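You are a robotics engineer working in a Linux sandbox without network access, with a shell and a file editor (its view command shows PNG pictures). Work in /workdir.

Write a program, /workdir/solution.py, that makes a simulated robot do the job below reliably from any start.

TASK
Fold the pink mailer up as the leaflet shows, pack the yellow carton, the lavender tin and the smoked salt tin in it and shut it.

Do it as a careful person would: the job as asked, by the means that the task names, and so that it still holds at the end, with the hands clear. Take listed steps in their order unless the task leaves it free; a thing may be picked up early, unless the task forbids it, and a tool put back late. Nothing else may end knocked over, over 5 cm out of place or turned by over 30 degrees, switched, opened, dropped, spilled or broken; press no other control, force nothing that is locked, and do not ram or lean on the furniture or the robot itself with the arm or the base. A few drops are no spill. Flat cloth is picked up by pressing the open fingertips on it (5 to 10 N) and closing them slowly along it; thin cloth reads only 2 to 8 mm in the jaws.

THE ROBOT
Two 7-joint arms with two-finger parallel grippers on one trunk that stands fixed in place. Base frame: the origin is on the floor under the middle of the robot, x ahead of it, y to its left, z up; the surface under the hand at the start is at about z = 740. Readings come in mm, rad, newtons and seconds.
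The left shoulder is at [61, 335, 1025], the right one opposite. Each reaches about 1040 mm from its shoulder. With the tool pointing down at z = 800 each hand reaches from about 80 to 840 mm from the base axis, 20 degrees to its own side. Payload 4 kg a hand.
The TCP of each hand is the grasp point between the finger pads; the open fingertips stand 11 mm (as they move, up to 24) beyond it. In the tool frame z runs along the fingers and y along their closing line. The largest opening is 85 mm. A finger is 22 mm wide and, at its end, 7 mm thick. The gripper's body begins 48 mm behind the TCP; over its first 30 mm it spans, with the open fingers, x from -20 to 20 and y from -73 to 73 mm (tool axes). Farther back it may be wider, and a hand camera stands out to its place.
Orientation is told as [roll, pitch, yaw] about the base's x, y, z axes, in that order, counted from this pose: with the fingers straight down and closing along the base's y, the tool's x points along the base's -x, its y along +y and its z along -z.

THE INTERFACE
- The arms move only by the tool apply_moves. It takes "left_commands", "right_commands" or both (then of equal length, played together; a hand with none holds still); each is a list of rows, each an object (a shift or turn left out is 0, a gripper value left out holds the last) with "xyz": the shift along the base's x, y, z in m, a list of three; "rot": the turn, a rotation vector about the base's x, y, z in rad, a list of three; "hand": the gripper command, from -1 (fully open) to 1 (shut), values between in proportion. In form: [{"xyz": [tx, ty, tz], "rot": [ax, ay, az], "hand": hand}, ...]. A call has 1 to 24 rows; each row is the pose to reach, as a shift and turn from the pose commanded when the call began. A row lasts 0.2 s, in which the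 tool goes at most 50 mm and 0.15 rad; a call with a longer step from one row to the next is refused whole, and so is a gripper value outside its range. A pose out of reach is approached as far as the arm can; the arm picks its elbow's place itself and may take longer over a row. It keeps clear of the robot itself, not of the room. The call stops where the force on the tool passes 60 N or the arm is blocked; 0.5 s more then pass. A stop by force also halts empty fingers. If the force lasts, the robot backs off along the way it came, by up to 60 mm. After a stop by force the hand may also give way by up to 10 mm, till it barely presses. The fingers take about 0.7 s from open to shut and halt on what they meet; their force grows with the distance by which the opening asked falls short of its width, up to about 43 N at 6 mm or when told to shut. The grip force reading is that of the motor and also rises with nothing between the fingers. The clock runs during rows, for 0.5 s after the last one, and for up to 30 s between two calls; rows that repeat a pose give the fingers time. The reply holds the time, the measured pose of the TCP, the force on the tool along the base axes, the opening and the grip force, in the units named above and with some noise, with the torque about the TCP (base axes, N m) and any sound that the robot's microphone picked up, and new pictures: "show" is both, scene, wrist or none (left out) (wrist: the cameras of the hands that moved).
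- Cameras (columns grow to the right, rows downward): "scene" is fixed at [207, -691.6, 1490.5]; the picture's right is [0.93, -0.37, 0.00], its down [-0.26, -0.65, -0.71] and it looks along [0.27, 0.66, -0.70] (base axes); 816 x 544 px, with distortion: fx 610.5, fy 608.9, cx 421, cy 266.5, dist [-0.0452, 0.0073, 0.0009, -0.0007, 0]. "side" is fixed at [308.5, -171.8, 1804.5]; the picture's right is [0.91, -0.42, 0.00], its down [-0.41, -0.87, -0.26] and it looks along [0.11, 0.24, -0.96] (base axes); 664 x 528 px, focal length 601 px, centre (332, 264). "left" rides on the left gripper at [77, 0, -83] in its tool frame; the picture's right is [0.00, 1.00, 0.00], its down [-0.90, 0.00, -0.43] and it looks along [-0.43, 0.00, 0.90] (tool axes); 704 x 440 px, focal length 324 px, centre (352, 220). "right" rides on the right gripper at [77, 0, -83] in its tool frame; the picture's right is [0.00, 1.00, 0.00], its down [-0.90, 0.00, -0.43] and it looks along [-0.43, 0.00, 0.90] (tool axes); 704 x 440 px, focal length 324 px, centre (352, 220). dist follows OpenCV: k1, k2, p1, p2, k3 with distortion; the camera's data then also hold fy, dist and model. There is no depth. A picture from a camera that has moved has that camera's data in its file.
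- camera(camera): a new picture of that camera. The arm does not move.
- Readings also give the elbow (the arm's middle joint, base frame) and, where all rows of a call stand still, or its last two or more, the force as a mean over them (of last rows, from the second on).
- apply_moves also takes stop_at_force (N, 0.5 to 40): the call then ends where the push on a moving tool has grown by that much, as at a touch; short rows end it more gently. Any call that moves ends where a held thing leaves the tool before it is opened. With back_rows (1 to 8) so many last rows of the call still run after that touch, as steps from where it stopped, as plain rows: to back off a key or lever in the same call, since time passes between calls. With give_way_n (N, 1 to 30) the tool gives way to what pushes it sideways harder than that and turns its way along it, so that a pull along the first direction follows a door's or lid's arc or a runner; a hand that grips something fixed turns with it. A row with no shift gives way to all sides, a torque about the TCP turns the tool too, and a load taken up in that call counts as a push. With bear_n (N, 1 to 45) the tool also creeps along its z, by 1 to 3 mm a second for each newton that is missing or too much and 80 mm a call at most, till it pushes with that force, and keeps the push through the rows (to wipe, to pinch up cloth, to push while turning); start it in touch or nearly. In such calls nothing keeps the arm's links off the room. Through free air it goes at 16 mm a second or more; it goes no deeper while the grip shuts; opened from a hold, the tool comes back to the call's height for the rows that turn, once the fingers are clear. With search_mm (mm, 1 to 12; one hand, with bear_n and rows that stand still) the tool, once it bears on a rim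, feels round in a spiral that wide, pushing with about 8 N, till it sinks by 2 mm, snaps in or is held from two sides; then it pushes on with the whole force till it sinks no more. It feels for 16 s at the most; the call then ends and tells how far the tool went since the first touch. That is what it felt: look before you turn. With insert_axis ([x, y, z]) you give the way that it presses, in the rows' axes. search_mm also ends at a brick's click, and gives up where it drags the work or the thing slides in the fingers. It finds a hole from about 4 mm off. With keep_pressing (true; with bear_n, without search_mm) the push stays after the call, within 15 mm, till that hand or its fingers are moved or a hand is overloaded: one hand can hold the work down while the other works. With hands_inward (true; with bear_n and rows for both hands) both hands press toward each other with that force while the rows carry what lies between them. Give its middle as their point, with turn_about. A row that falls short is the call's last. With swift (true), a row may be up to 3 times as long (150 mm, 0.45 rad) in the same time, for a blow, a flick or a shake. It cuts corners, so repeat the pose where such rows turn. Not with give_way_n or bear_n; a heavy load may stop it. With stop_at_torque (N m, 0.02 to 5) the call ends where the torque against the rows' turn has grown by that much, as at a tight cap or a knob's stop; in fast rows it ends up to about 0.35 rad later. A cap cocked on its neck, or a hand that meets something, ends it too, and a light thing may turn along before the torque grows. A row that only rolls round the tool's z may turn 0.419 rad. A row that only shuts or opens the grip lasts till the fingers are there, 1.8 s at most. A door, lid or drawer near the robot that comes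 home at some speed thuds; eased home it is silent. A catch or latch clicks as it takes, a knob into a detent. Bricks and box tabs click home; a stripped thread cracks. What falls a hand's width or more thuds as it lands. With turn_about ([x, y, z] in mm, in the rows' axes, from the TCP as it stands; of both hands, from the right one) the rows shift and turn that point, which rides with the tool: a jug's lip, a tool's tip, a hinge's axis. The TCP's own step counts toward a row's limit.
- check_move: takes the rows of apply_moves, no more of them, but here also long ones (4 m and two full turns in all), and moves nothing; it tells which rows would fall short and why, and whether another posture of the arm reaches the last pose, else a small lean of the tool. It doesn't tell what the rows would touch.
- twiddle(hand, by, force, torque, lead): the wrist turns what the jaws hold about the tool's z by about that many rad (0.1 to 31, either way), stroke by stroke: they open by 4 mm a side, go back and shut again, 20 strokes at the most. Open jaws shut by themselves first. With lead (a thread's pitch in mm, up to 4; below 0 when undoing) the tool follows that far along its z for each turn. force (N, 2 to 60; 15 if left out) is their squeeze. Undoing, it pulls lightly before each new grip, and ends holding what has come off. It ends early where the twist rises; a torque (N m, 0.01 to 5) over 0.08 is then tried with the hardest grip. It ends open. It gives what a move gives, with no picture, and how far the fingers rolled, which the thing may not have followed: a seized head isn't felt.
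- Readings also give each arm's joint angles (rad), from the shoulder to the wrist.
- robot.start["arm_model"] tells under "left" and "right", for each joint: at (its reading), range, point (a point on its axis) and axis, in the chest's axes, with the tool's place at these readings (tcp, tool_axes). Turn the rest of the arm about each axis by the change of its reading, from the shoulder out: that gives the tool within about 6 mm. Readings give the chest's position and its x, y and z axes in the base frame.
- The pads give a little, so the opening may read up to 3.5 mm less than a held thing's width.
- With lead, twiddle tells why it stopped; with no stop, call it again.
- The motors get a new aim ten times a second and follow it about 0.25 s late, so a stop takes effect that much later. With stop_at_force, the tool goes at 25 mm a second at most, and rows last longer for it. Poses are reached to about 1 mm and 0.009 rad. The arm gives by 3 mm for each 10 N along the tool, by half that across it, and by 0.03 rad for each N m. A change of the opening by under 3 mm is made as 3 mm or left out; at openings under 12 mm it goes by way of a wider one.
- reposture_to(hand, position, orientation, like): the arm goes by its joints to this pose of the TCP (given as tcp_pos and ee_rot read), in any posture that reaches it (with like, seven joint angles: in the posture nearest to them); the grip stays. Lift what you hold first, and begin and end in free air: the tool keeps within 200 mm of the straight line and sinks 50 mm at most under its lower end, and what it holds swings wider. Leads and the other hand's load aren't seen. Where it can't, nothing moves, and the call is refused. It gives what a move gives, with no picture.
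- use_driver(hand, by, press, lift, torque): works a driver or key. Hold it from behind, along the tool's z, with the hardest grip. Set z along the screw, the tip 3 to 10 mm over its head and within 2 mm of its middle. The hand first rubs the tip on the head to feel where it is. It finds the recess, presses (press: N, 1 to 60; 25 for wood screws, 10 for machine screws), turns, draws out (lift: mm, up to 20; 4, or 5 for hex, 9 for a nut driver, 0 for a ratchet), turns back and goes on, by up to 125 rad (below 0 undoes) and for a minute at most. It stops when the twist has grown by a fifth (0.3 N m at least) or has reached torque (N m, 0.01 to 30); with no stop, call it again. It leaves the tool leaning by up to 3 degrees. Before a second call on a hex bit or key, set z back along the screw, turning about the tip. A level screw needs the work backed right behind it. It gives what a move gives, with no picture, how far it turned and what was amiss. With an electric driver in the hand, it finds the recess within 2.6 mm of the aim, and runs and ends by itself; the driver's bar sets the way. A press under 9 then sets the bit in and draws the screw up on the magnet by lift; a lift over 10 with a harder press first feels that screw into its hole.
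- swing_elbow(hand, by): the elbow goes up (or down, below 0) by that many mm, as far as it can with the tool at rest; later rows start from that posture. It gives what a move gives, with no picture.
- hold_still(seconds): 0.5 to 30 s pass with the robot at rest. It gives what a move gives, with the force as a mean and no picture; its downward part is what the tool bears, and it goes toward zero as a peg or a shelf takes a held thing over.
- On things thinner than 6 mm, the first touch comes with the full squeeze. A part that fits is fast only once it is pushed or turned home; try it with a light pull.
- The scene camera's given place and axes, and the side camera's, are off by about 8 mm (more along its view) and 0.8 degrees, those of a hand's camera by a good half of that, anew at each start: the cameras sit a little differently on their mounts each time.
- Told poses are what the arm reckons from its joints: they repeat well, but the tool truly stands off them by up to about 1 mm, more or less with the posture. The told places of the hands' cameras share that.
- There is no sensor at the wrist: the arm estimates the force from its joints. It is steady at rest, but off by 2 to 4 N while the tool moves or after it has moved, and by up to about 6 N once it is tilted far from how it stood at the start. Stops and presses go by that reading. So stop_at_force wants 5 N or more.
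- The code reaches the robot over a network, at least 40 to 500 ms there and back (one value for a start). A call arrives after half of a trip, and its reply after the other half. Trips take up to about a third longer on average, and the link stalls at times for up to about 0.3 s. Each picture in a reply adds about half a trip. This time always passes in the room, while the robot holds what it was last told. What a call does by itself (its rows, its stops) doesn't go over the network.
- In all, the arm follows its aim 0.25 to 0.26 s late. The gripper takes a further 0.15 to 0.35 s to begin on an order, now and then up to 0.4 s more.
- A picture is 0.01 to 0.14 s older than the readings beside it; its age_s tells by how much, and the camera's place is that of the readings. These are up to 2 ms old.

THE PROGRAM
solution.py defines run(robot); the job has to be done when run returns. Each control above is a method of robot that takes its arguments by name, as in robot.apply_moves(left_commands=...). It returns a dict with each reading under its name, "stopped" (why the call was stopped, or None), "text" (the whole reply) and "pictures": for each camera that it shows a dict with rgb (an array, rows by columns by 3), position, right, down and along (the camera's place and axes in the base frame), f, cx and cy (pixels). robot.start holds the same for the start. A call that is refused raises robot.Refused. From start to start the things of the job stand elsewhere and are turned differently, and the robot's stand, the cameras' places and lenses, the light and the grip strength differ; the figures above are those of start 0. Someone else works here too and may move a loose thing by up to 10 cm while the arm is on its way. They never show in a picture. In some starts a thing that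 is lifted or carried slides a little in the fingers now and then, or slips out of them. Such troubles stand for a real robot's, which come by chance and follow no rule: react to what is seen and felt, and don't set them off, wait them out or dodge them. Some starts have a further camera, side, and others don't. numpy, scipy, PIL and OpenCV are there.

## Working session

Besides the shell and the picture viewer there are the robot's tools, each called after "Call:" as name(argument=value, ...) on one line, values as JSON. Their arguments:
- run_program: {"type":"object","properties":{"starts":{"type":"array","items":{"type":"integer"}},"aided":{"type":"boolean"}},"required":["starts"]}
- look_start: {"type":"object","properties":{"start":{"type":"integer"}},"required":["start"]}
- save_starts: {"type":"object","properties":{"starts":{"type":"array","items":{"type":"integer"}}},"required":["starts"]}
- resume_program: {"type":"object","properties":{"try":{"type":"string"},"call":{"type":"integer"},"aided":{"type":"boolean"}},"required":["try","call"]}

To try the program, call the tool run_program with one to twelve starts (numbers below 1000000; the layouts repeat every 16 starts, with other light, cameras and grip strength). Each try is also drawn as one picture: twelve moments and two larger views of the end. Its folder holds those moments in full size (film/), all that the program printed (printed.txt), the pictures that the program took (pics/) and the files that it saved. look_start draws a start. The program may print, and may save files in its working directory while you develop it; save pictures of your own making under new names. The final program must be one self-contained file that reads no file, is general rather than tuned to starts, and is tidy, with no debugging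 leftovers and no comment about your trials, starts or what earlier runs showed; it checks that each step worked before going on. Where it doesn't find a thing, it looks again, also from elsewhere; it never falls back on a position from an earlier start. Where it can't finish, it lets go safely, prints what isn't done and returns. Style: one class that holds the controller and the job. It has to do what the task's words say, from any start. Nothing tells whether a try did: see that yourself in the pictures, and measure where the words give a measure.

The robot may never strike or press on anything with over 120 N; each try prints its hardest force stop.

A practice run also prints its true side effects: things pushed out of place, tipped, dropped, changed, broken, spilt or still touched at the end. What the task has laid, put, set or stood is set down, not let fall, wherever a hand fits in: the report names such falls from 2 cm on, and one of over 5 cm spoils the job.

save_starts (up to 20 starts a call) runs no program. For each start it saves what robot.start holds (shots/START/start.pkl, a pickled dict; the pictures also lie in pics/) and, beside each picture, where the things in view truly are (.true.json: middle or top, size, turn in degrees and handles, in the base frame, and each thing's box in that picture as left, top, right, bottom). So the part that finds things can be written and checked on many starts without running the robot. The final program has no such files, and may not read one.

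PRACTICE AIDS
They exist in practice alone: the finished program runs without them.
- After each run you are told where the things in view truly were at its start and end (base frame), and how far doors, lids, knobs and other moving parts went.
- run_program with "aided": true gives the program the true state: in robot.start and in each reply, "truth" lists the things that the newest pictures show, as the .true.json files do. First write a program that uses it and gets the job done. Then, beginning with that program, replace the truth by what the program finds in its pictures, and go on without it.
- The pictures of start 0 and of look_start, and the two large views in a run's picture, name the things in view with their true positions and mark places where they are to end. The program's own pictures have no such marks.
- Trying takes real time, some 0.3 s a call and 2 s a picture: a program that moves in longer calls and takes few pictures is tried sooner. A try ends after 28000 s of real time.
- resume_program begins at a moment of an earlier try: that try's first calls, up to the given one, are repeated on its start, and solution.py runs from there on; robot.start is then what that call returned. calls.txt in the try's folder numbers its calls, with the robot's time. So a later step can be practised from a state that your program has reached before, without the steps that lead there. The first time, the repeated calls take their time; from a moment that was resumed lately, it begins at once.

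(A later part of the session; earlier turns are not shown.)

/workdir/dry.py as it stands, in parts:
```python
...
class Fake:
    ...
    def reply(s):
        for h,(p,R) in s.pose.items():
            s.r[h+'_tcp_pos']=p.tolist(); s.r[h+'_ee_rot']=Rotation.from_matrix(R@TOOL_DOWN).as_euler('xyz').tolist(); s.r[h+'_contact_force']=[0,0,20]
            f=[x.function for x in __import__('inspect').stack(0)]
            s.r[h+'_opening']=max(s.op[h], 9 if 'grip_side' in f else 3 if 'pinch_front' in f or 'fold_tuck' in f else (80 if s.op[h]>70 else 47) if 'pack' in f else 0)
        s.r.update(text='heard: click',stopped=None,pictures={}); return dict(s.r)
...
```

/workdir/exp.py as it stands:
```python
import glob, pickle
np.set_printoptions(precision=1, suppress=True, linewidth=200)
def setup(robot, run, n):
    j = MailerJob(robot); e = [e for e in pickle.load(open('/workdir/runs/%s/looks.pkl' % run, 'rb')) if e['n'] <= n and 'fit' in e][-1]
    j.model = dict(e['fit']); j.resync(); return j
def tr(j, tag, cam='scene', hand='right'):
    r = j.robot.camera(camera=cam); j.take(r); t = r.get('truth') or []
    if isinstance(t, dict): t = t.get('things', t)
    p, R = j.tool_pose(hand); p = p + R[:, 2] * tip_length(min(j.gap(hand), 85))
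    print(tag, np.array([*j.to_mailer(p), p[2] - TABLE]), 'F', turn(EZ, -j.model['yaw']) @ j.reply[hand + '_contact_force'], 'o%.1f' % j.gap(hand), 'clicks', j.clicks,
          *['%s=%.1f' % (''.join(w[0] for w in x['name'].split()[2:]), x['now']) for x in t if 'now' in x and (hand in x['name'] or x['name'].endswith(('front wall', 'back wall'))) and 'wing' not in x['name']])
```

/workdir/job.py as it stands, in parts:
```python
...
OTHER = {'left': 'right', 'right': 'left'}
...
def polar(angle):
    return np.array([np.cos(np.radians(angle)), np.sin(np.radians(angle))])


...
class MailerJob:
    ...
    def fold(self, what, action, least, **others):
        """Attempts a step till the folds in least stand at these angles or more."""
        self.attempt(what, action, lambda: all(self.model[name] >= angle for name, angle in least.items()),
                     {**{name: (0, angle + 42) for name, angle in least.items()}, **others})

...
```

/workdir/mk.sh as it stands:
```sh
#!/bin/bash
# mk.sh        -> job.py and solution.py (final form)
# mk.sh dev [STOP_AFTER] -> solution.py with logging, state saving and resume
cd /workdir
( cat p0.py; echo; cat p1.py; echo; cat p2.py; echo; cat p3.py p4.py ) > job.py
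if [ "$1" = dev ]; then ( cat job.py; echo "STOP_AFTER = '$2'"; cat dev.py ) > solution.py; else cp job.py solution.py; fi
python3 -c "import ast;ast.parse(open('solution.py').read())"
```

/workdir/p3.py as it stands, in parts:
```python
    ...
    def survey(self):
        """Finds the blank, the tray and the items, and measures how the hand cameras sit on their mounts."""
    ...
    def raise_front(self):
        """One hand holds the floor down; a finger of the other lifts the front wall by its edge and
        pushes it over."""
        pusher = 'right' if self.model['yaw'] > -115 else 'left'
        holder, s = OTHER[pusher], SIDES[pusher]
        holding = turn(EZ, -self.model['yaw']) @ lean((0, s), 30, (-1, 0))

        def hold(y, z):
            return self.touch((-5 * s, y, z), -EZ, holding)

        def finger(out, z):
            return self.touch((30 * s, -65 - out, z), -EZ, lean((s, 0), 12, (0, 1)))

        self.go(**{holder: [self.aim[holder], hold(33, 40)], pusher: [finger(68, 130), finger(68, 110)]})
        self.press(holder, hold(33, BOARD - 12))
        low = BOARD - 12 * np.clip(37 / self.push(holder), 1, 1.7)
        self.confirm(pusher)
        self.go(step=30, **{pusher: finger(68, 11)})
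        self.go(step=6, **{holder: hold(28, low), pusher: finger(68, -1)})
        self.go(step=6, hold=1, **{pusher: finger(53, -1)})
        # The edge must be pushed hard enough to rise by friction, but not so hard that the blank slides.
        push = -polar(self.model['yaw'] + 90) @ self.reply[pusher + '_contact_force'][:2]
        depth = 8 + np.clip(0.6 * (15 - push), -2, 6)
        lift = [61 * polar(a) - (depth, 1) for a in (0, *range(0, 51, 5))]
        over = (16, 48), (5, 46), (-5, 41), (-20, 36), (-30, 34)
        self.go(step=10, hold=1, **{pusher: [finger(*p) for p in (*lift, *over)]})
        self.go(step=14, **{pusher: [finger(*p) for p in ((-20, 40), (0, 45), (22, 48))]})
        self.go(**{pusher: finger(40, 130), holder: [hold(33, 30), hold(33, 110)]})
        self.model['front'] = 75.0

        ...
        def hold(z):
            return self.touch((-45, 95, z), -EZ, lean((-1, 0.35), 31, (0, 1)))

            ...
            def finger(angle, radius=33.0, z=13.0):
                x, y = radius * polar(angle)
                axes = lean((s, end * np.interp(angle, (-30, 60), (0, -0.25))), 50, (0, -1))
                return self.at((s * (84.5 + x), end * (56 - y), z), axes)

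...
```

Call:
resume_program(try="069_start119", call=17, aided=true)

```text
start 119: the program ran to its end; ended at 38 s after 26 calls; force stops 0; side effects: gift box is still touched; gift box front is still touched; picture: runs/070_start119/film.png
truly, at the start (base frame, mm): pink mailer middle [497.0, 164.0, 741.0], turned -91.0 degrees; yellow carton middle [622.0, -260.0, 755.0], turned -68.0 degrees; pink mailer inside top [501.0, 163.0, 743.0], turned -91.0 degrees; lavender tin middle [771.0, -200.0, 756.0], turned -68.0 degrees; smoked salt tin middle [697.0, -230.0, 756.0], turned -68.0 degrees; pink mailer left outer wall middle [500.0, 282.0, 741.0], turned to -0.0 degrees (shut 90.0, open 0.0); pink mailer left wall top middle [500.0, 316.0, 741.0], turned to 0.0 degrees (shut 90.0, open 0.0); pink mailer left front ear middle [416.0, 274.0, 741.0], turned to -0.0 degrees (shut 90.0, open 0.0); pink mailer left back ear middle [583.0, 270.0, 741.0], turned to 0.0 degrees (shut 90.0, open 0.0); pink mailer front wall middle [413.0, 165.0, 741.0], turned to 0.0 degrees (shut 90.0, open 0.0); pink mailer back wall middle [582.0, 162.0, 741.0], turned to -0.0 degrees (shut 90.0, open 0.0); pink mailer left inner wall middle [501.0, 350.0, 741.0], turned to 0.0 degrees (shut 90.0, open 0.0); pink mailer left lid wing middle [667.0, 259.0, 741.0], turned to 0.0 degrees (shut 90.0, open 0.0); pink mailer right outer wall middle [495.0, 45.0, 741.0], turned to -0.0 degrees (shut 90.0, open 0.0); pink mailer lid middle [665.0, 160.0, 741.0], turned to -0.0 degrees (shut 90.0, open 0.0); pink mailer right front ear middle [412.0, 57.0, 741.0], turned to -0.0 degrees (shut 90.0, open 0.0)
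truly, at the end (base frame, mm): pink mailer middle [499.0, 163.0, 741.0], turned -91.0 degrees; yellow carton middle [622.0, -260.0, 755.0], turned -68.0 degrees; pink mailer inside top [503.0, 163.0, 743.0], turned -91.0 degrees; lavender tin middle [771.0, -200.0, 756.0], turned -68.0 degrees; smoked salt tin middle [697.0, -230.0, 756.0], turned -68.0 degrees; pink mailer back wall middle [584.0, 162.0, 741.0], turned to 0.0 degrees (shut 90.0, open 0.0); pink mailer front wall middle [420.0, 164.0, 757.0], turned to 31.9 degrees (shut 90.0, open 0.0); pink mailer right front ear middle [419.0, 55.0, 757.0], turned to 0.0 degrees (shut 90.0, open 0.0); pink mailer left back ear middle [584.0, 270.0, 741.0], turned to 0.0 degrees (shut 90.0, open 0.0); pink mailer left outer wall middle [501.0, 282.0, 741.0], turned to 0.0 degrees (shut 90.0, open 0.0); pink mailer right back ear middle [581.0, 53.0, 742.0], turned to 0.0 degrees (shut 90.0, open 0.0); pink mailer lid middle [667.0, 160.0, 742.0], turned to -0.0 degrees (shut 90.0, open 0.0); pink mailer right outer wall middle [498.0, 44.0, 741.0], turned to 0.0 degrees (shut 90.0, open 0.0); pink mailer left wall top middle [502.0, 316.0, 742.0], turned to -0.0 degrees (shut 90.0, open 0.0); pink mailer left front ear middle [422.0, 272.0, 757.0], turned to 0.0 degrees (shut 90.0, open 0.0); pink mailer left lid wing middle [669.0, 260.0, 742.0], turned to -0.0 degrees (shut 90.0, open 0.0)
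truly, parts that move: pink mailer left outer wall turns from 90 (shut) to 0 (open) degrees: -0 at the start, -0 to -0 on the way, 0 at the end; pink mailer left wall top turns from 90 (shut) to 0 (open) degrees: 0 at the start, 0 to 0 on the way, -0 at the end; pink mailer left front ear turns from 90 (shut) to 0 (open) degrees: -0 at the start, -0 to -0 on the way, 0 at the end; pink mailer left back ear turns from 90 (shut) to 0 (open) degrees: 0 at the start, 0 to 0 on the way, 0 at the end; pink mailer front wall turns from 90 (shut) to 0 (open) degrees: 0 at the start, 0 to 31.9 on the way, 31.9 at the end; pink mailer back wall turns from 90 (shut) to 0 (open) degrees: -0 at the start, -0 to -0 on the way, 0 at the end; pink mailer left inner wall turns from 90 (shut) to 0 (open) degrees: 0 at the start, 0 to 0 on the way, 0 at the end; pink mailer left lid wing turns from 90 (shut) to 0 (open) degrees: 0 at the start, 0 to 0 on the way, -0 at the end
start R [  24.6 -125.     1.4] [1, -10, 5] L [-1.7 34.4  3.5] [-4, -3, 32] [-0.2 -0.1  0.2] wall -0.0 blank (array([0., 0.]), 741.0, -91.0)
0 R [  24.6 -124.9    1.4] [3, -14, 7] L [-1.6 34.4  3.5] [-4, -3, 32] [-0.2 -0.1  0.2] wall -0.0 blank (array([0., 0.]), 741.0, -91.0)
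2.5 R [  24.7 -124.6    1.4] [1, -13, 1] L [-1.6 34.6  3.5] [-4, -2, 32] [-0.2 -0.1  0.2] wall 0.0 blank (array([-0.,  1.]), 741.0, -91.0)
5 R [  25.5 -123.8    1.6] [1, -12, -2] L [-1.5 35.5  3.5] [-4, -1, 32] [-0.3 -0.1  0.3] wall 0.3 blank (array([-0.,  2.]), 741.0, -91.0)
7.5 R [  25.7 -123.2    4. ] [-1, -13, -3] L [-1.4 35.9  3.5] [-3, -1, 32] [-0.3 -0.1  0.4] wall 2.6 blank (array([-0.,  2.]), 741.0, -91.0)
10 R [  25.7 -122.9    6.6] [1, -14, -2] L [-1.4 36.   3.5] [-3, -1, 32] [-0.3 -0.1  0.4] wall 4.9 blank (array([-0.,  2.]), 741.0, -91.0)
12.5 R [  25.9 -122.4    9.6] [1, -13, -3] L [-1.4 36.   3.5] [-3, -1, 32] [-0.3 -0.1  0.4] wall 7.8 blank (array([-0.,  2.]), 741.0, -91.0)
15 R [  25.9 -121.9   11.4] [2, -14, -3] L [-1.4 36.1  3.5] [-3, 0, 32] [-0.3 -0.1  0.3] wall 9.7 blank (array([-0.,  2.]), 741.0, -91.0)
17.5 R [  26.  -121.2   14.8] [2, -13, -2] L [-1.6 36.1  3.5] [-3, 0, 32] [-0.3 -0.1  0.3] wall 12.6 blank (array([-0.,  2.]), 741.0, -91.0)
20 R [  25.9 -120.7   16.4] [1, -13, -3] L [-1.6 36.1  3.5] [-3, 0, 32] [-0.3 -0.1  0.3] wall 14.4 blank (array([-0.,  2.]), 741.0, -91.0)
25 R [  26.2 -119.    22.1] [3, -14, -1] L [-1.6 36.2  3.6] [-3, 0, 32] [-0.3 -0.1  0.3] wall 19.8 blank (array([-0.,  2.]), 741.0, -91.0)
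30 R [  26.1 -116.9   27.8] [3, -14, 0] L [-1.5 36.3  3.6] [-3, 0, 32] [-0.3 -0.1  0.3] wall 25.5 blank (array([-0.,  2.]), 741.0, -91.0)
35 R [  25.9 -113.6   33.9] [4, -15, 4] L [-1.5 36.4  3.6] [-3, 0, 32] [-0.3 -0.1  0.3] wall 31.9 blank (array([-0.,  2.]), 741.0, -91.0)
```

```bash
cd /workdir && python3 - <<'E'
s=open('p3.py').read()
a=s.index("        self.go(step=6, **{holder: hold(28, low)")
b=s.index("        over = (16, 48)")
new='''        self.go(step=6, **{holder: hold(31, low), pusher: finger(68, -1)})
        # The edge is pushed hard enough to rise by friction; the holder pulls against that, or the blank would slide.
        self.go(step=6, hold=1, **{holder: [hold(29, low), hold(23, low)], pusher: [finger(61, -1), finger(53, -1)]})
        push = -polar(self.model['yaw'] + 90) @ self.reply[pusher + '_contact_force'][:2]
        depth = 8 + np.clip(0.6 * (18 - push), -2, 7)
        lift = [61 * polar(a) - (depth, 1) for a in (0, *range(0, 51, 5))]
'''
s=s[:a]+new+s[b:]
s=s.replace("self.go(step=10, hold=1, **{pusher: [finger(*p) for p in (*lift, *over)]})","self.go(step=10, hold=1, **{holder: hold(31 - depth, low), pusher: [finger(*p) for p in (*lift, *over)]})")
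open('p3.py','w').write(s)
E
./mk.sh; awk 'length>120' solution.py
cat > e.py <<'E'
class X(MailerJob):
    log = []
    def go(s, step=45.0, hold=0, feel=None, **ways):
        super().go(step, hold, feel, **ways)
        if step == 6 and hold == 1:
            h = list(ways)[1]; y = polar(s.model['yaw'] + 90); s.log.append('P%.0f H%.0f pull%.0f' % (-y @ s.reply[h + '_contact_force'][:2], s.push(OTHER[h]), y @ s.reply[OTHER[h] + '_contact_force'][:2]))
    def fit_mailer(s, views, model, folds):
        m, sup = super().fit_mailer(views, model, folds)
        t = s.reply['truth']; t = t.get('things', t) if isinstance(t, dict) else t; t = {x['name']: x for x in t}
        if folds: s.log.append('w%.0f(%s) sup%.2f d%.1f' % (m['front'], t.get('pink mailer front wall', {}).get('now'), sup, np.hypot(m['x'] - model['x'], m['y'] - model['y'])))
        return m, sup
def run(robot):
    j = X(robot); j.survey()
    try: j.fold('raising the front wall', j.raise_front, {'front': 55})
    finally: print(*j.log, sep=' | ')
E
cp e.py old/e_front.py; cat job.py exp.py e.py > solution.py
```

```text
(no output)
```

Call:
run_program(starts=[122,123,119,130,137,134], aided=true)

```text
start 122: the program ran to its end; ended at 45 s after 24 calls; force stops 0; side effects: none; picture: runs/071_start122/film.png
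truly, at the start (base frame, mm): pink mailer middle [455.0, 150.0, 741.0], turned -110.0 degrees; yellow carton middle [416.0, -212.0, 755.0], turned -107.0 degrees; pink mailer inside top [459.0, 149.0, 743.0], turned -110.0 degrees; lavender tin middle [569.0, -259.0, 756.0], turned -107.0 degrees; smoked salt tin middle [493.0, -235.0, 756.0], turned -107.0 degrees; pink mailer back wall middle [534.0, 121.0, 741.0], turned to -0.0 degrees (shut 90.0, open 0.0); pink mailer left back ear middle [570.0, 223.0, 741.0], turned to 0.0 degrees (shut 90.0, open 0.0); orange prep tray middle [491.0, -235.0, 745.0], turned -107.0 degrees; pink mailer left outer wall middle [496.0, 262.0, 741.0], turned to -0.0 degrees (shut 90.0, open 0.0); pink mailer left wall top middle [508.0, 294.0, 741.0], turned to 0.0 degrees (shut 90.0, open 0.0); pink mailer lid middle [612.0, 92.0, 741.0], turned to -0.0 degrees (shut 90.0, open 0.0); pink mailer left lid wing middle [647.0, 185.0, 741.0], turned to 0.0 degrees (shut 90.0, open 0.0); pink mailer front wall middle [376.0, 179.0, 741.0], turned to 0.0 degrees (shut 90.0, open 0.0); pink mailer left front ear middle [415.0, 281.0, 741.0], turned to -0.0 degrees (shut 90.0, open 0.0); pink mailer left inner wall middle [519.0, 325.0, 741.0], turned to 0.0 degrees (shut 90.0, open 0.0); pink mailer right back ear middle [495.0, 19.0, 741.0], turned to 0.0 degrees (shut 90.0, open 0.0)
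truly, at the end (base frame, mm): pink mailer middle [450.0, 152.0, 742.0], turned -110.0 degrees; yellow carton middle [416.0, -212.0, 755.0], turned -107.0 degrees; pink mailer inside top [454.0, 151.0, 743.0], turned -110.0 degrees; lavender tin middle [569.0, -259.0, 756.0], turned -107.0 degrees; smoked salt tin middle [493.0, -235.0, 756.0], turned -107.0 degrees; pink mailer left front ear middle [426.0, 277.0, 768.0], turned to 0.0 degrees (shut 90.0, open 0.0); pink mailer right wall top middle [397.0, 9.0, 742.0], turned to -0.0 degrees (shut 90.0, open 0.0); pink mailer right inner wall middle [385.0, -22.0, 742.0], turned to -0.0 degrees (shut 90.0, open 0.0); pink mailer right back ear middle [490.0, 22.0, 742.0], turned to 0.2 degrees (shut 90.0, open 0.0); pink mailer right outer wall middle [408.0, 41.0, 742.0], turned to 0.1 degrees (shut 90.0, open 0.0); pink mailer left wall top middle [503.0, 296.0, 742.0], turned to -0.0 degrees (shut 90.0, open 0.0); pink mailer left outer wall middle [491.0, 264.0, 742.0], turned to 0.2 degrees (shut 90.0, open 0.0); pink mailer left inner wall middle [514.0, 327.0, 742.0], turned to -0.0 degrees (shut 90.0, open 0.0); pink mailer right front ear middle [351.0, 73.0, 768.0], turned to 0.0 degrees (shut 90.0, open 0.0); pink mailer front wall middle [388.0, 175.0, 769.0], turned to 66.8 degrees (shut 90.0, open 0.0); pink mailer right lid wing middle [573.0, 1.0, 742.0], turned to 0.1 degrees (shut 90.0, open 0.0)
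truly, parts that move: pink mailer back wall turns from 90 (shut) to 0 (open) degrees: -0 at the start, -0 to 0.1 on the way, 0.1 at the end; pink mailer left back ear turns from 90 (shut) to 0 (open) degrees: 0 at the start, 0 to 0 on the way, 0 at the end; pink mailer left outer wall turns from 90 (shut) to 0 (open) degrees: -0 at the start, -0 to 0.2 on the way, 0.2 at the end; pink mailer left wall top turns from 90 (shut) to 0 (open) degrees: 0 at the start, 0 to 0 on the way, -0 at the end; pink mailer lid turns from 90 (shut) to 0 (open) degrees: -0 at the start, -0.1 to -0 on the way, -0.1 at the end; pink mailer left lid wing turns from 90 (shut) to 0 (open) degrees: 0 at the start, 0 to 0 on the way, -0 at the end; pink mailer front wall turns from 90 (shut) to 0 (open) degrees: 0 at the start, 0 to 131.8 on the way, 66.8 at the end; pink mailer left front ear turns from 90 (shut) to 0 (open) degrees: -0 at the start, -0 to -0 on the way, 0 at the end
P10 H33 pull7 | w66(66.8) sup0.89 d5.5

start 123: the program ran to its end; ended at 44 s after 24 calls; force stops 1, the hardest at 60 N; side effects: none; picture: runs/071_start123/film.png
truly, at the start (base frame, mm): pink mailer middle [399.0, 277.0, 741.0], turned -89.0 degrees; yellow carton middle [667.0, -112.0, 755.0], turned 92.0 degrees; pink mailer inside top [403.0, 277.0, 743.0], turned -89.0 degrees; lavender tin middle [507.0, -118.0, 756.0], turned 92.0 degrees; smoked salt tin middle [587.0, -115.0, 756.0], turned 92.0 degrees; orange prep tray middle [589.0, -115.0, 745.0], turned 92.0 degrees; pink mailer back wall middle [484.0, 277.0, 741.0], turned to -0.0 degrees (shut 90.0, open 0.0); napkin middle [626.0, -384.0, 757.0], its own corners [[604.0, -385.0, 740.0], [559.0,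 -457.0, 741.0], [653.0, -386.0, 741.0], [661.0, -260.0, 743.0]], 23% lying open; pink mailer lid middle [566.0, 278.0, 741.0], turned to -0.0 degrees (shut 90.0, open 0.0); pink mailer left back ear middle [481.0, 386.0, 741.0], turned to 0.0 degrees (shut 90.0, open 0.0); pink mailer right back ear middle [483.0, 169.0, 741.0], turned to 0.0 degrees (shut 90.0, open 0.0); pink mailer left outer wall middle [398.0, 396.0, 741.0], turned to -0.0 degrees (shut 90.0, open 0.0); pink mailer right outer wall middle [400.0, 158.0, 741.0], turned to -0.0 degrees (shut 90.0, open 0.0); pink mailer left lid wing middle [566.0, 377.0, 741.0], turned to 0.0 degrees (shut 90.0, open 0.0); pink mailer right lid wing middle [568.0, 179.0, 741.0], turned to 0.0 degrees (shut 90.0, open 0.0); pink mailer front wall middle [315.0, 276.0, 741.0], turned to 0.0 degrees (shut 90.0, open 0.0)
truly, at the end (base frame, mm): pink mailer middle [425.0, 268.0, 742.0], turned -84.0 degrees; yellow carton middle [667.0, -112.0, 755.0], turned 92.0 degrees; pink mailer inside top [429.0, 269.0, 743.0], turned -84.0 degrees; lavender tin middle [507.0, -118.0, 756.0], turned 92.0 degrees; smoked salt tin middle [587.0, -115.0, 756.0], turned 92.0 degrees; pink mailer right front ear middle [367.0, 152.0, 766.0], turned to -0.0 degrees (shut 90.0, open 0.0); pink mailer left front ear middle [343.0, 368.0, 766.0], turned to -0.0 degrees (shut 90.0, open 0.0); pink mailer left inner wall middle [405.0, 453.0, 742.0], turned to -0.1 degrees (shut 90.0, open 0.0); pink mailer left wall top middle [408.0, 420.0, 742.0], turned to -0.1 degrees (shut 90.0, open 0.0); pink mailer left outer wall middle [412.0, 386.0, 742.0], turned to 0.2 degrees (shut 90.0, open 0.0); pink mailer right wall top middle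 [442.0, 116.0, 742.0], turned to 0.1 degrees (shut 90.0, open 0.0); pink mailer right outer wall middle [438.0, 150.0, 742.0], turned to -0.1 degrees (shut 90.0, open 0.0); pink mailer right inner wall middle [446.0, 83.0, 742.0], turned to 0.1 degrees (shut 90.0, open 0.0); pink mailer front wall middle [355.0, 260.0, 767.0], turned to 56.7 degrees (shut 90.0, open 0.0); pink mailer left back ear middle [496.0, 385.0, 742.0], turned to 0.0 degrees (shut 90.0, open 0.0); pink mailer right back ear middle [520.0, 169.0, 742.0], turned to 0.2 degrees (shut 90.0, open 0.0)
truly, parts that move: pink mailer back wall turns from 90 (shut) to 0 (open) degrees: -0 at the start, -0.2 to 0.5 on the way, -0.2 at the end; pink mailer lid turns from 90 (shut) to 0 (open) degrees: -0 at the start, -0 to -0 on the way, 0 at the end; pink mailer left back ear turns from 90 (shut) to 0 (open) degrees: 0 at the start, 0 to 0 on the way, 0 at the end; pink mailer right back ear turns from 90 (shut) to 0 (open) degrees: 0 at the start, 0 to 0.2 on the way, 0.2 at the end; pink mailer left outer wall turns from 90 (shut) to 0 (open) degrees: -0 at the start, -0 to 0.2 on the way, 0.2 at the end; pink mailer right outer wall turns from 90 (shut) to 0 (open) degrees: -0 at the start, -0.1 to 0.1 on the way, -0.1 at the end; pink mailer left lid wing turns from 90 (shut) to 0 (open) degrees: 0 at the start, 0 to 0 on the way, 0 at the end; pink mailer right lid wing turns from 90 (shut) to 0 (open) degrees: 0 at the start, 0 to 0 on the way, 0 at the end
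raising the front wall: stopped in row 21 (left hand): the force on the tool passed its limit at 60 N (the readings are from after the stop); the commanded pose is now the measured one
P7 H36 pull10 | w56(56.7) sup0.85 d27.6

start 119: the program ran to its end; ended at 40 s after 23 calls; force stops 0; side effects: none; picture: runs/071_start119/film.png
truly, at the start (base frame, mm): pink mailer middle [497.0, 164.0, 741.0], turned -91.0 degrees; yellow carton middle [622.0, -260.0, 755.0], turned -68.0 degrees; pink mailer inside top [501.0, 163.0, 743.0], turned -91.0 degrees; lavender tin middle [771.0, -200.0, 756.0], turned -68.0 degrees; smoked salt tin middle [697.0, -230.0, 756.0], turned -68.0 degrees; pink mailer left outer wall middle [500.0, 282.0, 741.0], turned to -0.0 degrees (shut 90.0, open 0.0); pink mailer left wall top middle [500.0, 316.0, 741.0], turned to 0.0 degrees (shut 90.0, open 0.0); pink mailer left front ear middle [416.0, 274.0, 741.0], turned to -0.0 degrees (shut 90.0, open 0.0); pink mailer left back ear middle [583.0, 270.0, 741.0], turned to 0.0 degrees (shut 90.0, open 0.0); pink mailer front wall middle [413.0, 165.0, 741.0], turned to 0.0 degrees (shut 90.0, open 0.0); pink mailer back wall middle [582.0, 162.0, 741.0], turned to -0.0 degrees (shut 90.0, open 0.0); pink mailer left inner wall middle [501.0, 350.0, 741.0], turned to 0.0 degrees (shut 90.0, open 0.0); pink mailer left lid wing middle [667.0, 259.0, 741.0], turned to 0.0 degrees (shut 90.0, open 0.0); pink mailer right outer wall middle [495.0, 45.0, 741.0], turned to -0.0 degrees (shut 90.0, open 0.0); pink mailer lid middle [665.0, 160.0, 741.0], turned to -0.0 degrees (shut 90.0, open 0.0); pink mailer right front ear middle [412.0, 57.0, 741.0], turned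 to -0.0 degrees (shut 90.0, open 0.0)
truly, at the end (base frame, mm): pink mailer middle [492.0, 164.0, 742.0], turned -91.0 degrees; yellow carton middle [622.0, -260.0, 755.0], turned -68.0 degrees; pink mailer inside top [496.0, 164.0, 743.0], turned -91.0 degrees; lavender tin middle [771.0, -200.0, 756.0], turned -68.0 degrees; smoked salt tin middle [697.0, -230.0, 756.0], turned -68.0 degrees; pink mailer left front ear middle [430.0, 274.0, 768.0], turned to 0.0 degrees (shut 90.0, open 0.0); pink mailer right front ear middle [425.0, 57.0, 768.0], turned to 0.0 degrees (shut 90.0, open 0.0); pink mailer left wall top middle [496.0, 317.0, 742.0], turned to -0.0 degrees (shut 90.0, open 0.0); pink mailer right wall top middle [489.0, 12.0, 742.0], turned to -0.0 degrees (shut 90.0, open 0.0); pink mailer left inner wall middle [497.0, 350.0, 742.0], turned to -0.0 degrees (shut 90.0, open 0.0); pink mailer right inner wall middle [488.0, -22.0, 742.0], turned to -0.0 degrees (shut 90.0, open 0.0); pink mailer left outer wall middle [495.0, 283.0, 742.0], turned to 0.1 degrees (shut 90.0, open 0.0); pink mailer right outer wall middle [490.0, 45.0, 742.0], turned to 0.0 degrees (shut 90.0, open 0.0); pink mailer right back ear middle [573.0, 54.0, 742.0], turned to 0.1 degrees (shut 90.0, open 0.0); pink mailer left back ear middle [578.0, 271.0, 742.0], turned to 0.0 degrees (shut 90.0, open 0.0); pink mailer front wall middle [427.0, 166.0, 769.0], turned to 67.2 degrees (shut 90.0, open 0.0)
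truly, parts that move: pink mailer left outer wall turns from 90 (shut) to 0 (open) degrees: -0 at the start, -0 to 0.1 on the way, 0.1 at the end; pink mailer left wall top turns from 90 (shut) to 0 (open) degrees: 0 at the start, 0 to 0 on the way, -0 at the end; pink mailer left front ear turns from 90 (shut) to 0 (open) degrees: -0 at the start, -0 to -0 on the way, 0 at the end; pink mailer left back ear turns from 90 (shut) to 0 (open) degrees: 0 at the start, 0 to 0 on the way, 0 at the end; pink mailer front wall turns from 90 (shut) to 0 (open) degrees: 0 at the start, 0 to 133.5 on the way, 67.2 at the end; pink mailer back wall turns from 90 (shut) to 0 (open) degrees: -0 at the start, -0 to -0 on the way, 0 at the end; pink mailer left inner wall turns from 90 (shut) to 0 (open) degrees: 0 at the start, 0 to 0 on the way, -0 at the end; pink mailer left lid wing turns from 90 (shut) to 0 (open) degrees: 0 at the start, 0 to 0 on the way, -0 at the end
P12 H31 pull6 | w67(67.2) sup0.87 d5.1

start 130: the program ran to its end; ended at 63 s after 24 calls; force stops 1, the hardest at 60 N; side effects: none; picture: runs/071_start130/film.png
truly, at the start (base frame, mm): pink mailer middle [371.0, 316.0, 741.0], turned -135.0 degrees; yellow carton middle [416.0, -217.0, 755.0], turned 20.0 degrees; pink mailer inside top [373.0, 313.0, 743.0], turned -135.0 degrees; lavender tin middle [362.0, -67.0, 756.0], turned 20.0 degrees; smoked salt tin middle [389.0, -142.0, 756.0], turned 20.0 degrees; orange prep tray middle [389.0, -144.0, 745.0], turned 20.0 degrees; pink mailer left wall top middle [479.0, 424.0, 741.0], turned to 0.0 degrees (shut 90.0, open 0.0); pink mailer left outer wall middle [455.0, 400.0, 741.0], turned to -0.0 degrees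 (shut 90.0, open 0.0); pink mailer left inner wall middle [502.0, 448.0, 741.0], turned to 0.0 degrees (shut 90.0, open 0.0); pink mailer left back ear middle [506.0, 334.0, 741.0], turned to 0.0 degrees (shut 90.0, open 0.0); mailer leaflet middle [717.0, 320.0, 873.0], turned -80.0 degrees; pink mailer left front ear middle [389.0, 452.0, 741.0], turned to -0.0 degrees (shut 90.0, open 0.0); pink mailer left lid wing middle [559.0, 268.0, 741.0], turned to 0.0 degrees (shut 90.0, open 0.0); pink mailer back wall middle [430.0, 256.0, 741.0], turned to -0.0 degrees (shut 90.0, open 0.0); pink mailer front wall middle [311.0, 376.0, 741.0], turned to 0.0 degrees (shut 90.0, open 0.0); pink mailer lid middle [489.0, 198.0, 741.0], turned to -0.0 degrees (shut 90.0, open 0.0)
truly, at the end (base frame, mm): pink mailer middle [387.0, 306.0, 742.0], turned -138.0 degrees; yellow carton middle [416.0, -217.0, 755.0], turned 20.0 degrees; pink mailer inside top [389.0, 303.0, 743.0], turned -138.0 degrees; lavender tin middle [362.0, -67.0, 756.0], turned 20.0 degrees; smoked salt tin middle [389.0, -142.0, 756.0], turned 20.0 degrees; pink mailer left front ear middle [422.0, 430.0, 766.0], turned to 0.0 degrees (shut 90.0, open 0.0); pink mailer right back ear middle [361.0, 171.0, 742.0], turned to 0.3 degrees (shut 90.0, open 0.0); pink mailer right lid wing middle [424.0, 114.0, 742.0], turned to 0.1 degrees (shut 90.0, open 0.0); pink mailer front wall middle [340.0, 358.0, 767.0], turned to 58.3 degrees (shut 90.0, open 0.0); pink mailer right outer wall middle [298.0, 227.0, 742.0], turned to 0.1 degrees (shut 90.0, open 0.0); pink mailer right wall top middle [273.0, 204.0, 742.0], turned to 0.0 degrees (shut 90.0, open 0.0); pink mailer right inner wall middle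 [248.0, 182.0, 742.0], turned to 0.0 degrees (shut 90.0, open 0.0); pink mailer back wall middle [443.0, 243.0, 742.0], turned to 0.0 degrees (shut 90.0, open 0.0); pink mailer right front ear middle [259.0, 285.0, 766.0], turned to 0.0 degrees (shut 90.0, open 0.0); pink mailer lid middle [498.0, 181.0, 742.0], turned to -0.0 degrees (shut 90.0, open 0.0); pink mailer left outer wall middle [476.0, 385.0, 742.0], turned to 0.0 degrees (shut 90.0, open 0.0)
truly, parts that move: pink mailer left wall top turns from 90 (shut) to 0 (open) degrees: 0 at the start, -0.1 to 0 on the way, -0 at the end; pink mailer left outer wall turns from 90 (shut) to 0 (open) degrees: -0 at the start, -0 to 0.3 on the way, 0 at the end; pink mailer left inner wall turns from 90 (shut) to 0 (open) degrees: 0 at the start, 0 to 0 on the way, 0 at the end; pink mailer left back ear turns from 90 (shut) to 0 (open) degrees: 0 at the start, 0 to 0 on the way, 0 at the end; pink mailer left front ear turns from 90 (shut) to 0 (open) degrees: -0 at the start, -0 to -0 on the way, 0 at the end; pink mailer left lid wing turns from 90 (shut) to 0 (open) degrees: 0 at the start, 0 to 0 on the way, 0 at the end; pink mailer back wall turns from 90 (shut) to 0 (open) degrees: -0 at the start, -0 to 0.1 on the way, 0 at the end; pink mailer front wall turns from 90 (shut) to 0 (open) degrees: 0 at the start, 0 to 96.2 on the way, 58.3 at the end
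raising the front wall: stopped in row 21 (right hand): the force on the tool passed its limit at 60 N (the readings are from after the stop); the commanded pose is now the measured one
P20 H30 pull13 | w58(58.3) sup0.84 d19.8

start 137: the program ran to its end; ended at 46 s after 23 calls; force stops 0; side effects: none; picture: runs/071_start137/film.png
truly, at the start (base frame, mm): pink mailer middle [312.0, 215.0, 741.0], turned -99.0 degrees; yellow carton middle [390.0, -310.0, 755.0], turned 2.0 degrees; pink mailer inside top [316.0, 214.0, 743.0], turned -99.0 degrees; lavender tin middle [384.0, -150.0, 756.0], turned 2.0 degrees; smoked salt tin middle [387.0, -230.0, 756.0], turned 2.0 degrees; orange prep tray middle [387.0, -232.0, 745.0], turned 2.0 degrees; pink mailer back wall middle [396.0, 202.0, 741.0], turned to -0.0 degrees (shut 90.0, open 0.0); pink mailer lid middle [477.0, 190.0, 741.0], turned to -0.0 degrees (shut 90.0, open 0.0); pink mailer right lid wing middle [463.0, 91.0, 741.0], turned to 0.0 degrees (shut 90.0, open 0.0); pink mailer right back ear middle [377.0, 95.0, 741.0], turned to 0.0 degrees (shut 90.0, open 0.0); napkin middle [576.0, -434.0, 757.0], its own corners [[554.0, -435.0, 740.0], [509.0, -507.0, 741.0], [603.0, -436.0, 741.0], [611.0, -310.0, 743.0]], 23% lying open; pink mailer tuck flap middle [556.0, 178.0, 741.0], turned to -0.0 degrees (shut 90.0, open 0.0); pink mailer left lid wing middle [493.0, 288.0, 741.0], turned to 0.0 degrees (shut 90.0, open 0.0); pink mailer left back ear middle [410.0, 310.0, 741.0], turned to 0.0 degrees (shut 90.0, open 0.0); pink mailer right outer wall middle [294.0, 97.0, 741.0], turned to -0.0 degrees (shut 90.0, open 0.0); pink mailer right wall top middle [289.0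, 64.0, 741.0], turned to 0.0 degrees (shut 90.0, open 0.0)
truly, at the end (base frame, mm): pink mailer middle [306.0, 215.0, 742.0], turned -99.0 degrees; yellow carton middle [390.0, -310.0, 755.0], turned 2.0 degrees; pink mailer inside top [310.0, 214.0, 743.0], turned -99.0 degrees; lavender tin middle [384.0, -150.0, 756.0], turned 2.0 degrees; smoked salt tin middle [387.0, -230.0, 756.0], turned 2.0 degrees; pink mailer left front ear middle [258.0, 332.0, 768.0], turned to 0.0 degrees (shut 90.0, open 0.0); pink mailer right wall top middle [283.0, 64.0, 742.0], turned to -0.0 degrees (shut 90.0, open 0.0); pink mailer right front ear middle [225.0, 117.0, 768.0], turned to 0.0 degrees (shut 90.0, open 0.0); pink mailer right inner wall middle [278.0, 31.0, 742.0], turned to -0.0 degrees (shut 90.0, open 0.0); pink mailer left wall top middle [330.0, 366.0, 742.0], turned to -0.0 degrees (shut 90.0, open 0.0); pink mailer right outer wall middle [288.0, 97.0, 742.0], turned to 0.1 degrees (shut 90.0, open 0.0); pink mailer left inner wall middle [335.0, 399.0, 742.0], turned to -0.0 degrees (shut 90.0, open 0.0); pink mailer left outer wall middle [324.0, 332.0, 742.0], turned to 0.1 degrees (shut 90.0, open 0.0); pink mailer right back ear middle [372.0, 95.0, 742.0], turned to 0.0 degrees (shut 90.0, open 0.0); pink mailer left back ear middle [405.0, 309.0, 742.0], turned to 0.0 degrees (shut 90.0, open 0.0); pink mailer front wall middle [241.0, 225.0, 769.0], turned to 66.1 degrees (shut 90.0, open 0.0)
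truly, parts that move: pink mailer back wall turns from 90 (shut) to 0 (open) degrees: -0 at the start, -0 to -0 on the way, 0 at the end; pink mailer lid turns from 90 (shut) to 0 (open) degrees: -0 at the start, -0 to -0 on the way, -0 at the end; pink mailer right lid wing turns from 90 (shut) to 0 (open) degrees: 0 at the start, 0 to 0 on the way, 0 at the end; pink mailer right back ear turns from 90 (shut) to 0 (open) degrees: 0 at the start, 0 to 0 on the way, 0 at the end; pink mailer tuck flap turns from 90 (shut) to 0 (open) degrees: -0 at the start, -0 to -0 on the way, -0 at the end; pink mailer left lid wing turns from 90 (shut) to 0 (open) degrees: 0 at the start, 0 to 0 on the way, 0 at the end; pink mailer left back ear turns from 90 (shut) to 0 (open) degrees: 0 at the start, 0 to 0 on the way, 0 at the end; pink mailer right outer wall turns from 90 (shut) to 0 (open) degrees: -0 at the start, -0 to 0.1 on the way, 0.1 at the end
P9 H35 pull13 | w66(66.1) sup0.89 d5.0

start 134: the program ran to its end; ended at 57 s after 23 calls; force stops 0; side effects: none; picture: runs/071_start134/film.png
truly, at the start (base frame, mm): pink mailer middle [464.0, 230.0, 741.0], turned -73.0 degrees; yellow carton middle [673.0, 49.0, 755.0], turned -174.0 degrees; pink mailer inside top [468.0, 231.0, 743.0], turned -73.0 degrees; lavender tin middle [690.0, -110.0, 756.0], turned -174.0 degrees; smoked salt tin middle [682.0, -30.0, 756.0], turned -174.0 degrees; orange prep tray middle [681.0, -28.0, 745.0], turned -174.0 degrees; pink mailer right inner wall middle [518.0, 51.0, 741.0], turned to 0.0 degrees (shut 90.0, open 0.0); pink mailer left outer wall middle [429.0, 344.0, 741.0], turned to -0.0 degrees (shut 90.0, open 0.0); pink mailer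 left wall top middle [420.0, 376.0, 741.0], turned to 0.0 degrees (shut 90.0, open 0.0); pink mailer left inner wall middle [410.0, 408.0, 741.0], turned to 0.0 degrees (shut 90.0, open 0.0); pink mailer left front ear middle [353.0, 310.0, 741.0], turned to -0.0 degrees (shut 90.0, open 0.0); pink mailer left back ear middle [512.0, 358.0, 741.0], turned to 0.0 degrees (shut 90.0, open 0.0); pink mailer right wall top middle [508.0, 83.0, 741.0], turned to 0.0 degrees (shut 90.0, open 0.0); napkin middle [726.0, -334.0, 757.0], its own corners [[704.0, -335.0, 740.0], [659.0, -407.0, 741.0], [753.0, -336.0, 741.0], [761.0, -210.0, 743.0]], 23% lying open; pink mailer front wall middle [383.0, 205.0, 741.0], turned to 0.0 degrees (shut 90.0, open 0.0); pink mailer back wall middle [545.0, 254.0, 741.0], turned to -0.0 degrees (shut 90.0, open 0.0)
truly, at the end (base frame, mm): pink mailer middle [458.0, 228.0, 742.0], turned -73.0 degrees; yellow carton middle [673.0, 49.0, 755.0], turned -174.0 degrees; pink mailer inside top [462.0, 229.0, 743.0], turned -73.0 degrees; lavender tin middle [690.0, -110.0, 756.0], turned -174.0 degrees; smoked salt tin middle [682.0, -30.0, 756.0], turned -174.0 degrees; pink mailer right front ear middle [427.0, 105.0, 768.0], turned to 0.0 degrees (shut 90.0, open 0.0); pink mailer left wall top middle [414.0, 374.0, 742.0], turned to -0.0 degrees (shut 90.0, open 0.0); pink mailer left inner wall middle [404.0, 406.0, 742.0], turned to -0.0 degrees (shut 90.0, open 0.0); pink mailer left outer wall middle [424.0, 342.0, 742.0], turned to 0.1 degrees (shut 90.0, open 0.0); pink mailer right wall top middle [502.0, 81.0, 742.0], turned to -0.0 degrees (shut 90.0, open 0.0); pink mailer right outer wall middle [492.0, 114.0, 742.0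], turned to 0.0 degrees (shut 90.0, open 0.0); pink mailer left front ear middle [364.0, 313.0, 768.0], turned to 0.0 degrees (shut 90.0, open 0.0); pink mailer right inner wall middle [511.0, 49.0, 742.0], turned to -0.0 degrees (shut 90.0, open 0.0); pink mailer left back ear middle [506.0, 356.0, 742.0], turned to 0.0 degrees (shut 90.0, open 0.0); pink mailer front wall middle [395.0, 209.0, 769.0], turned to 67.5 degrees (shut 90.0, open 0.0); pink mailer left lid wing middle [590.0, 371.0, 742.0], turned to -0.0 degrees (shut 90.0, open 0.0)
truly, parts that move: pink mailer right inner wall turns from 90 (shut) to 0 (open) degrees: 0 at the start, 0 to 0 on the way, -0 at the end; pink mailer left outer wall turns from 90 (shut) to 0 (open) degrees: -0 at the start, -0 to 0.1 on the way, 0.1 at the end; pink mailer left wall top turns from 90 (shut) to 0 (open) degrees: 0 at the start, 0 to 0 on the way, -0 at the end; pink mailer left inner wall turns from 90 (shut) to 0 (open) degrees: 0 at the start, 0 to 0 on the way, -0 at the end; pink mailer left front ear turns from 90 (shut) to 0 (open) degrees: -0 at the start, -0 to -0 on the way, 0 at the end; pink mailer left back ear turns from 90 (shut) to 0 (open) degrees: 0 at the start, 0 to 0 on the way, 0 at the end; pink mailer right wall top turns from 90 (shut) to 0 (open) degrees: 0 at the start, 0 to 0 on the way, -0 at the end; pink mailer front wall turns from 90 (shut) to 0 (open) degrees: 0 at the start, 0 to 130.7 on the way, 67.5 at the end
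P8 H36 pull8 | w67(67.5) sup0.89 d5.2
```

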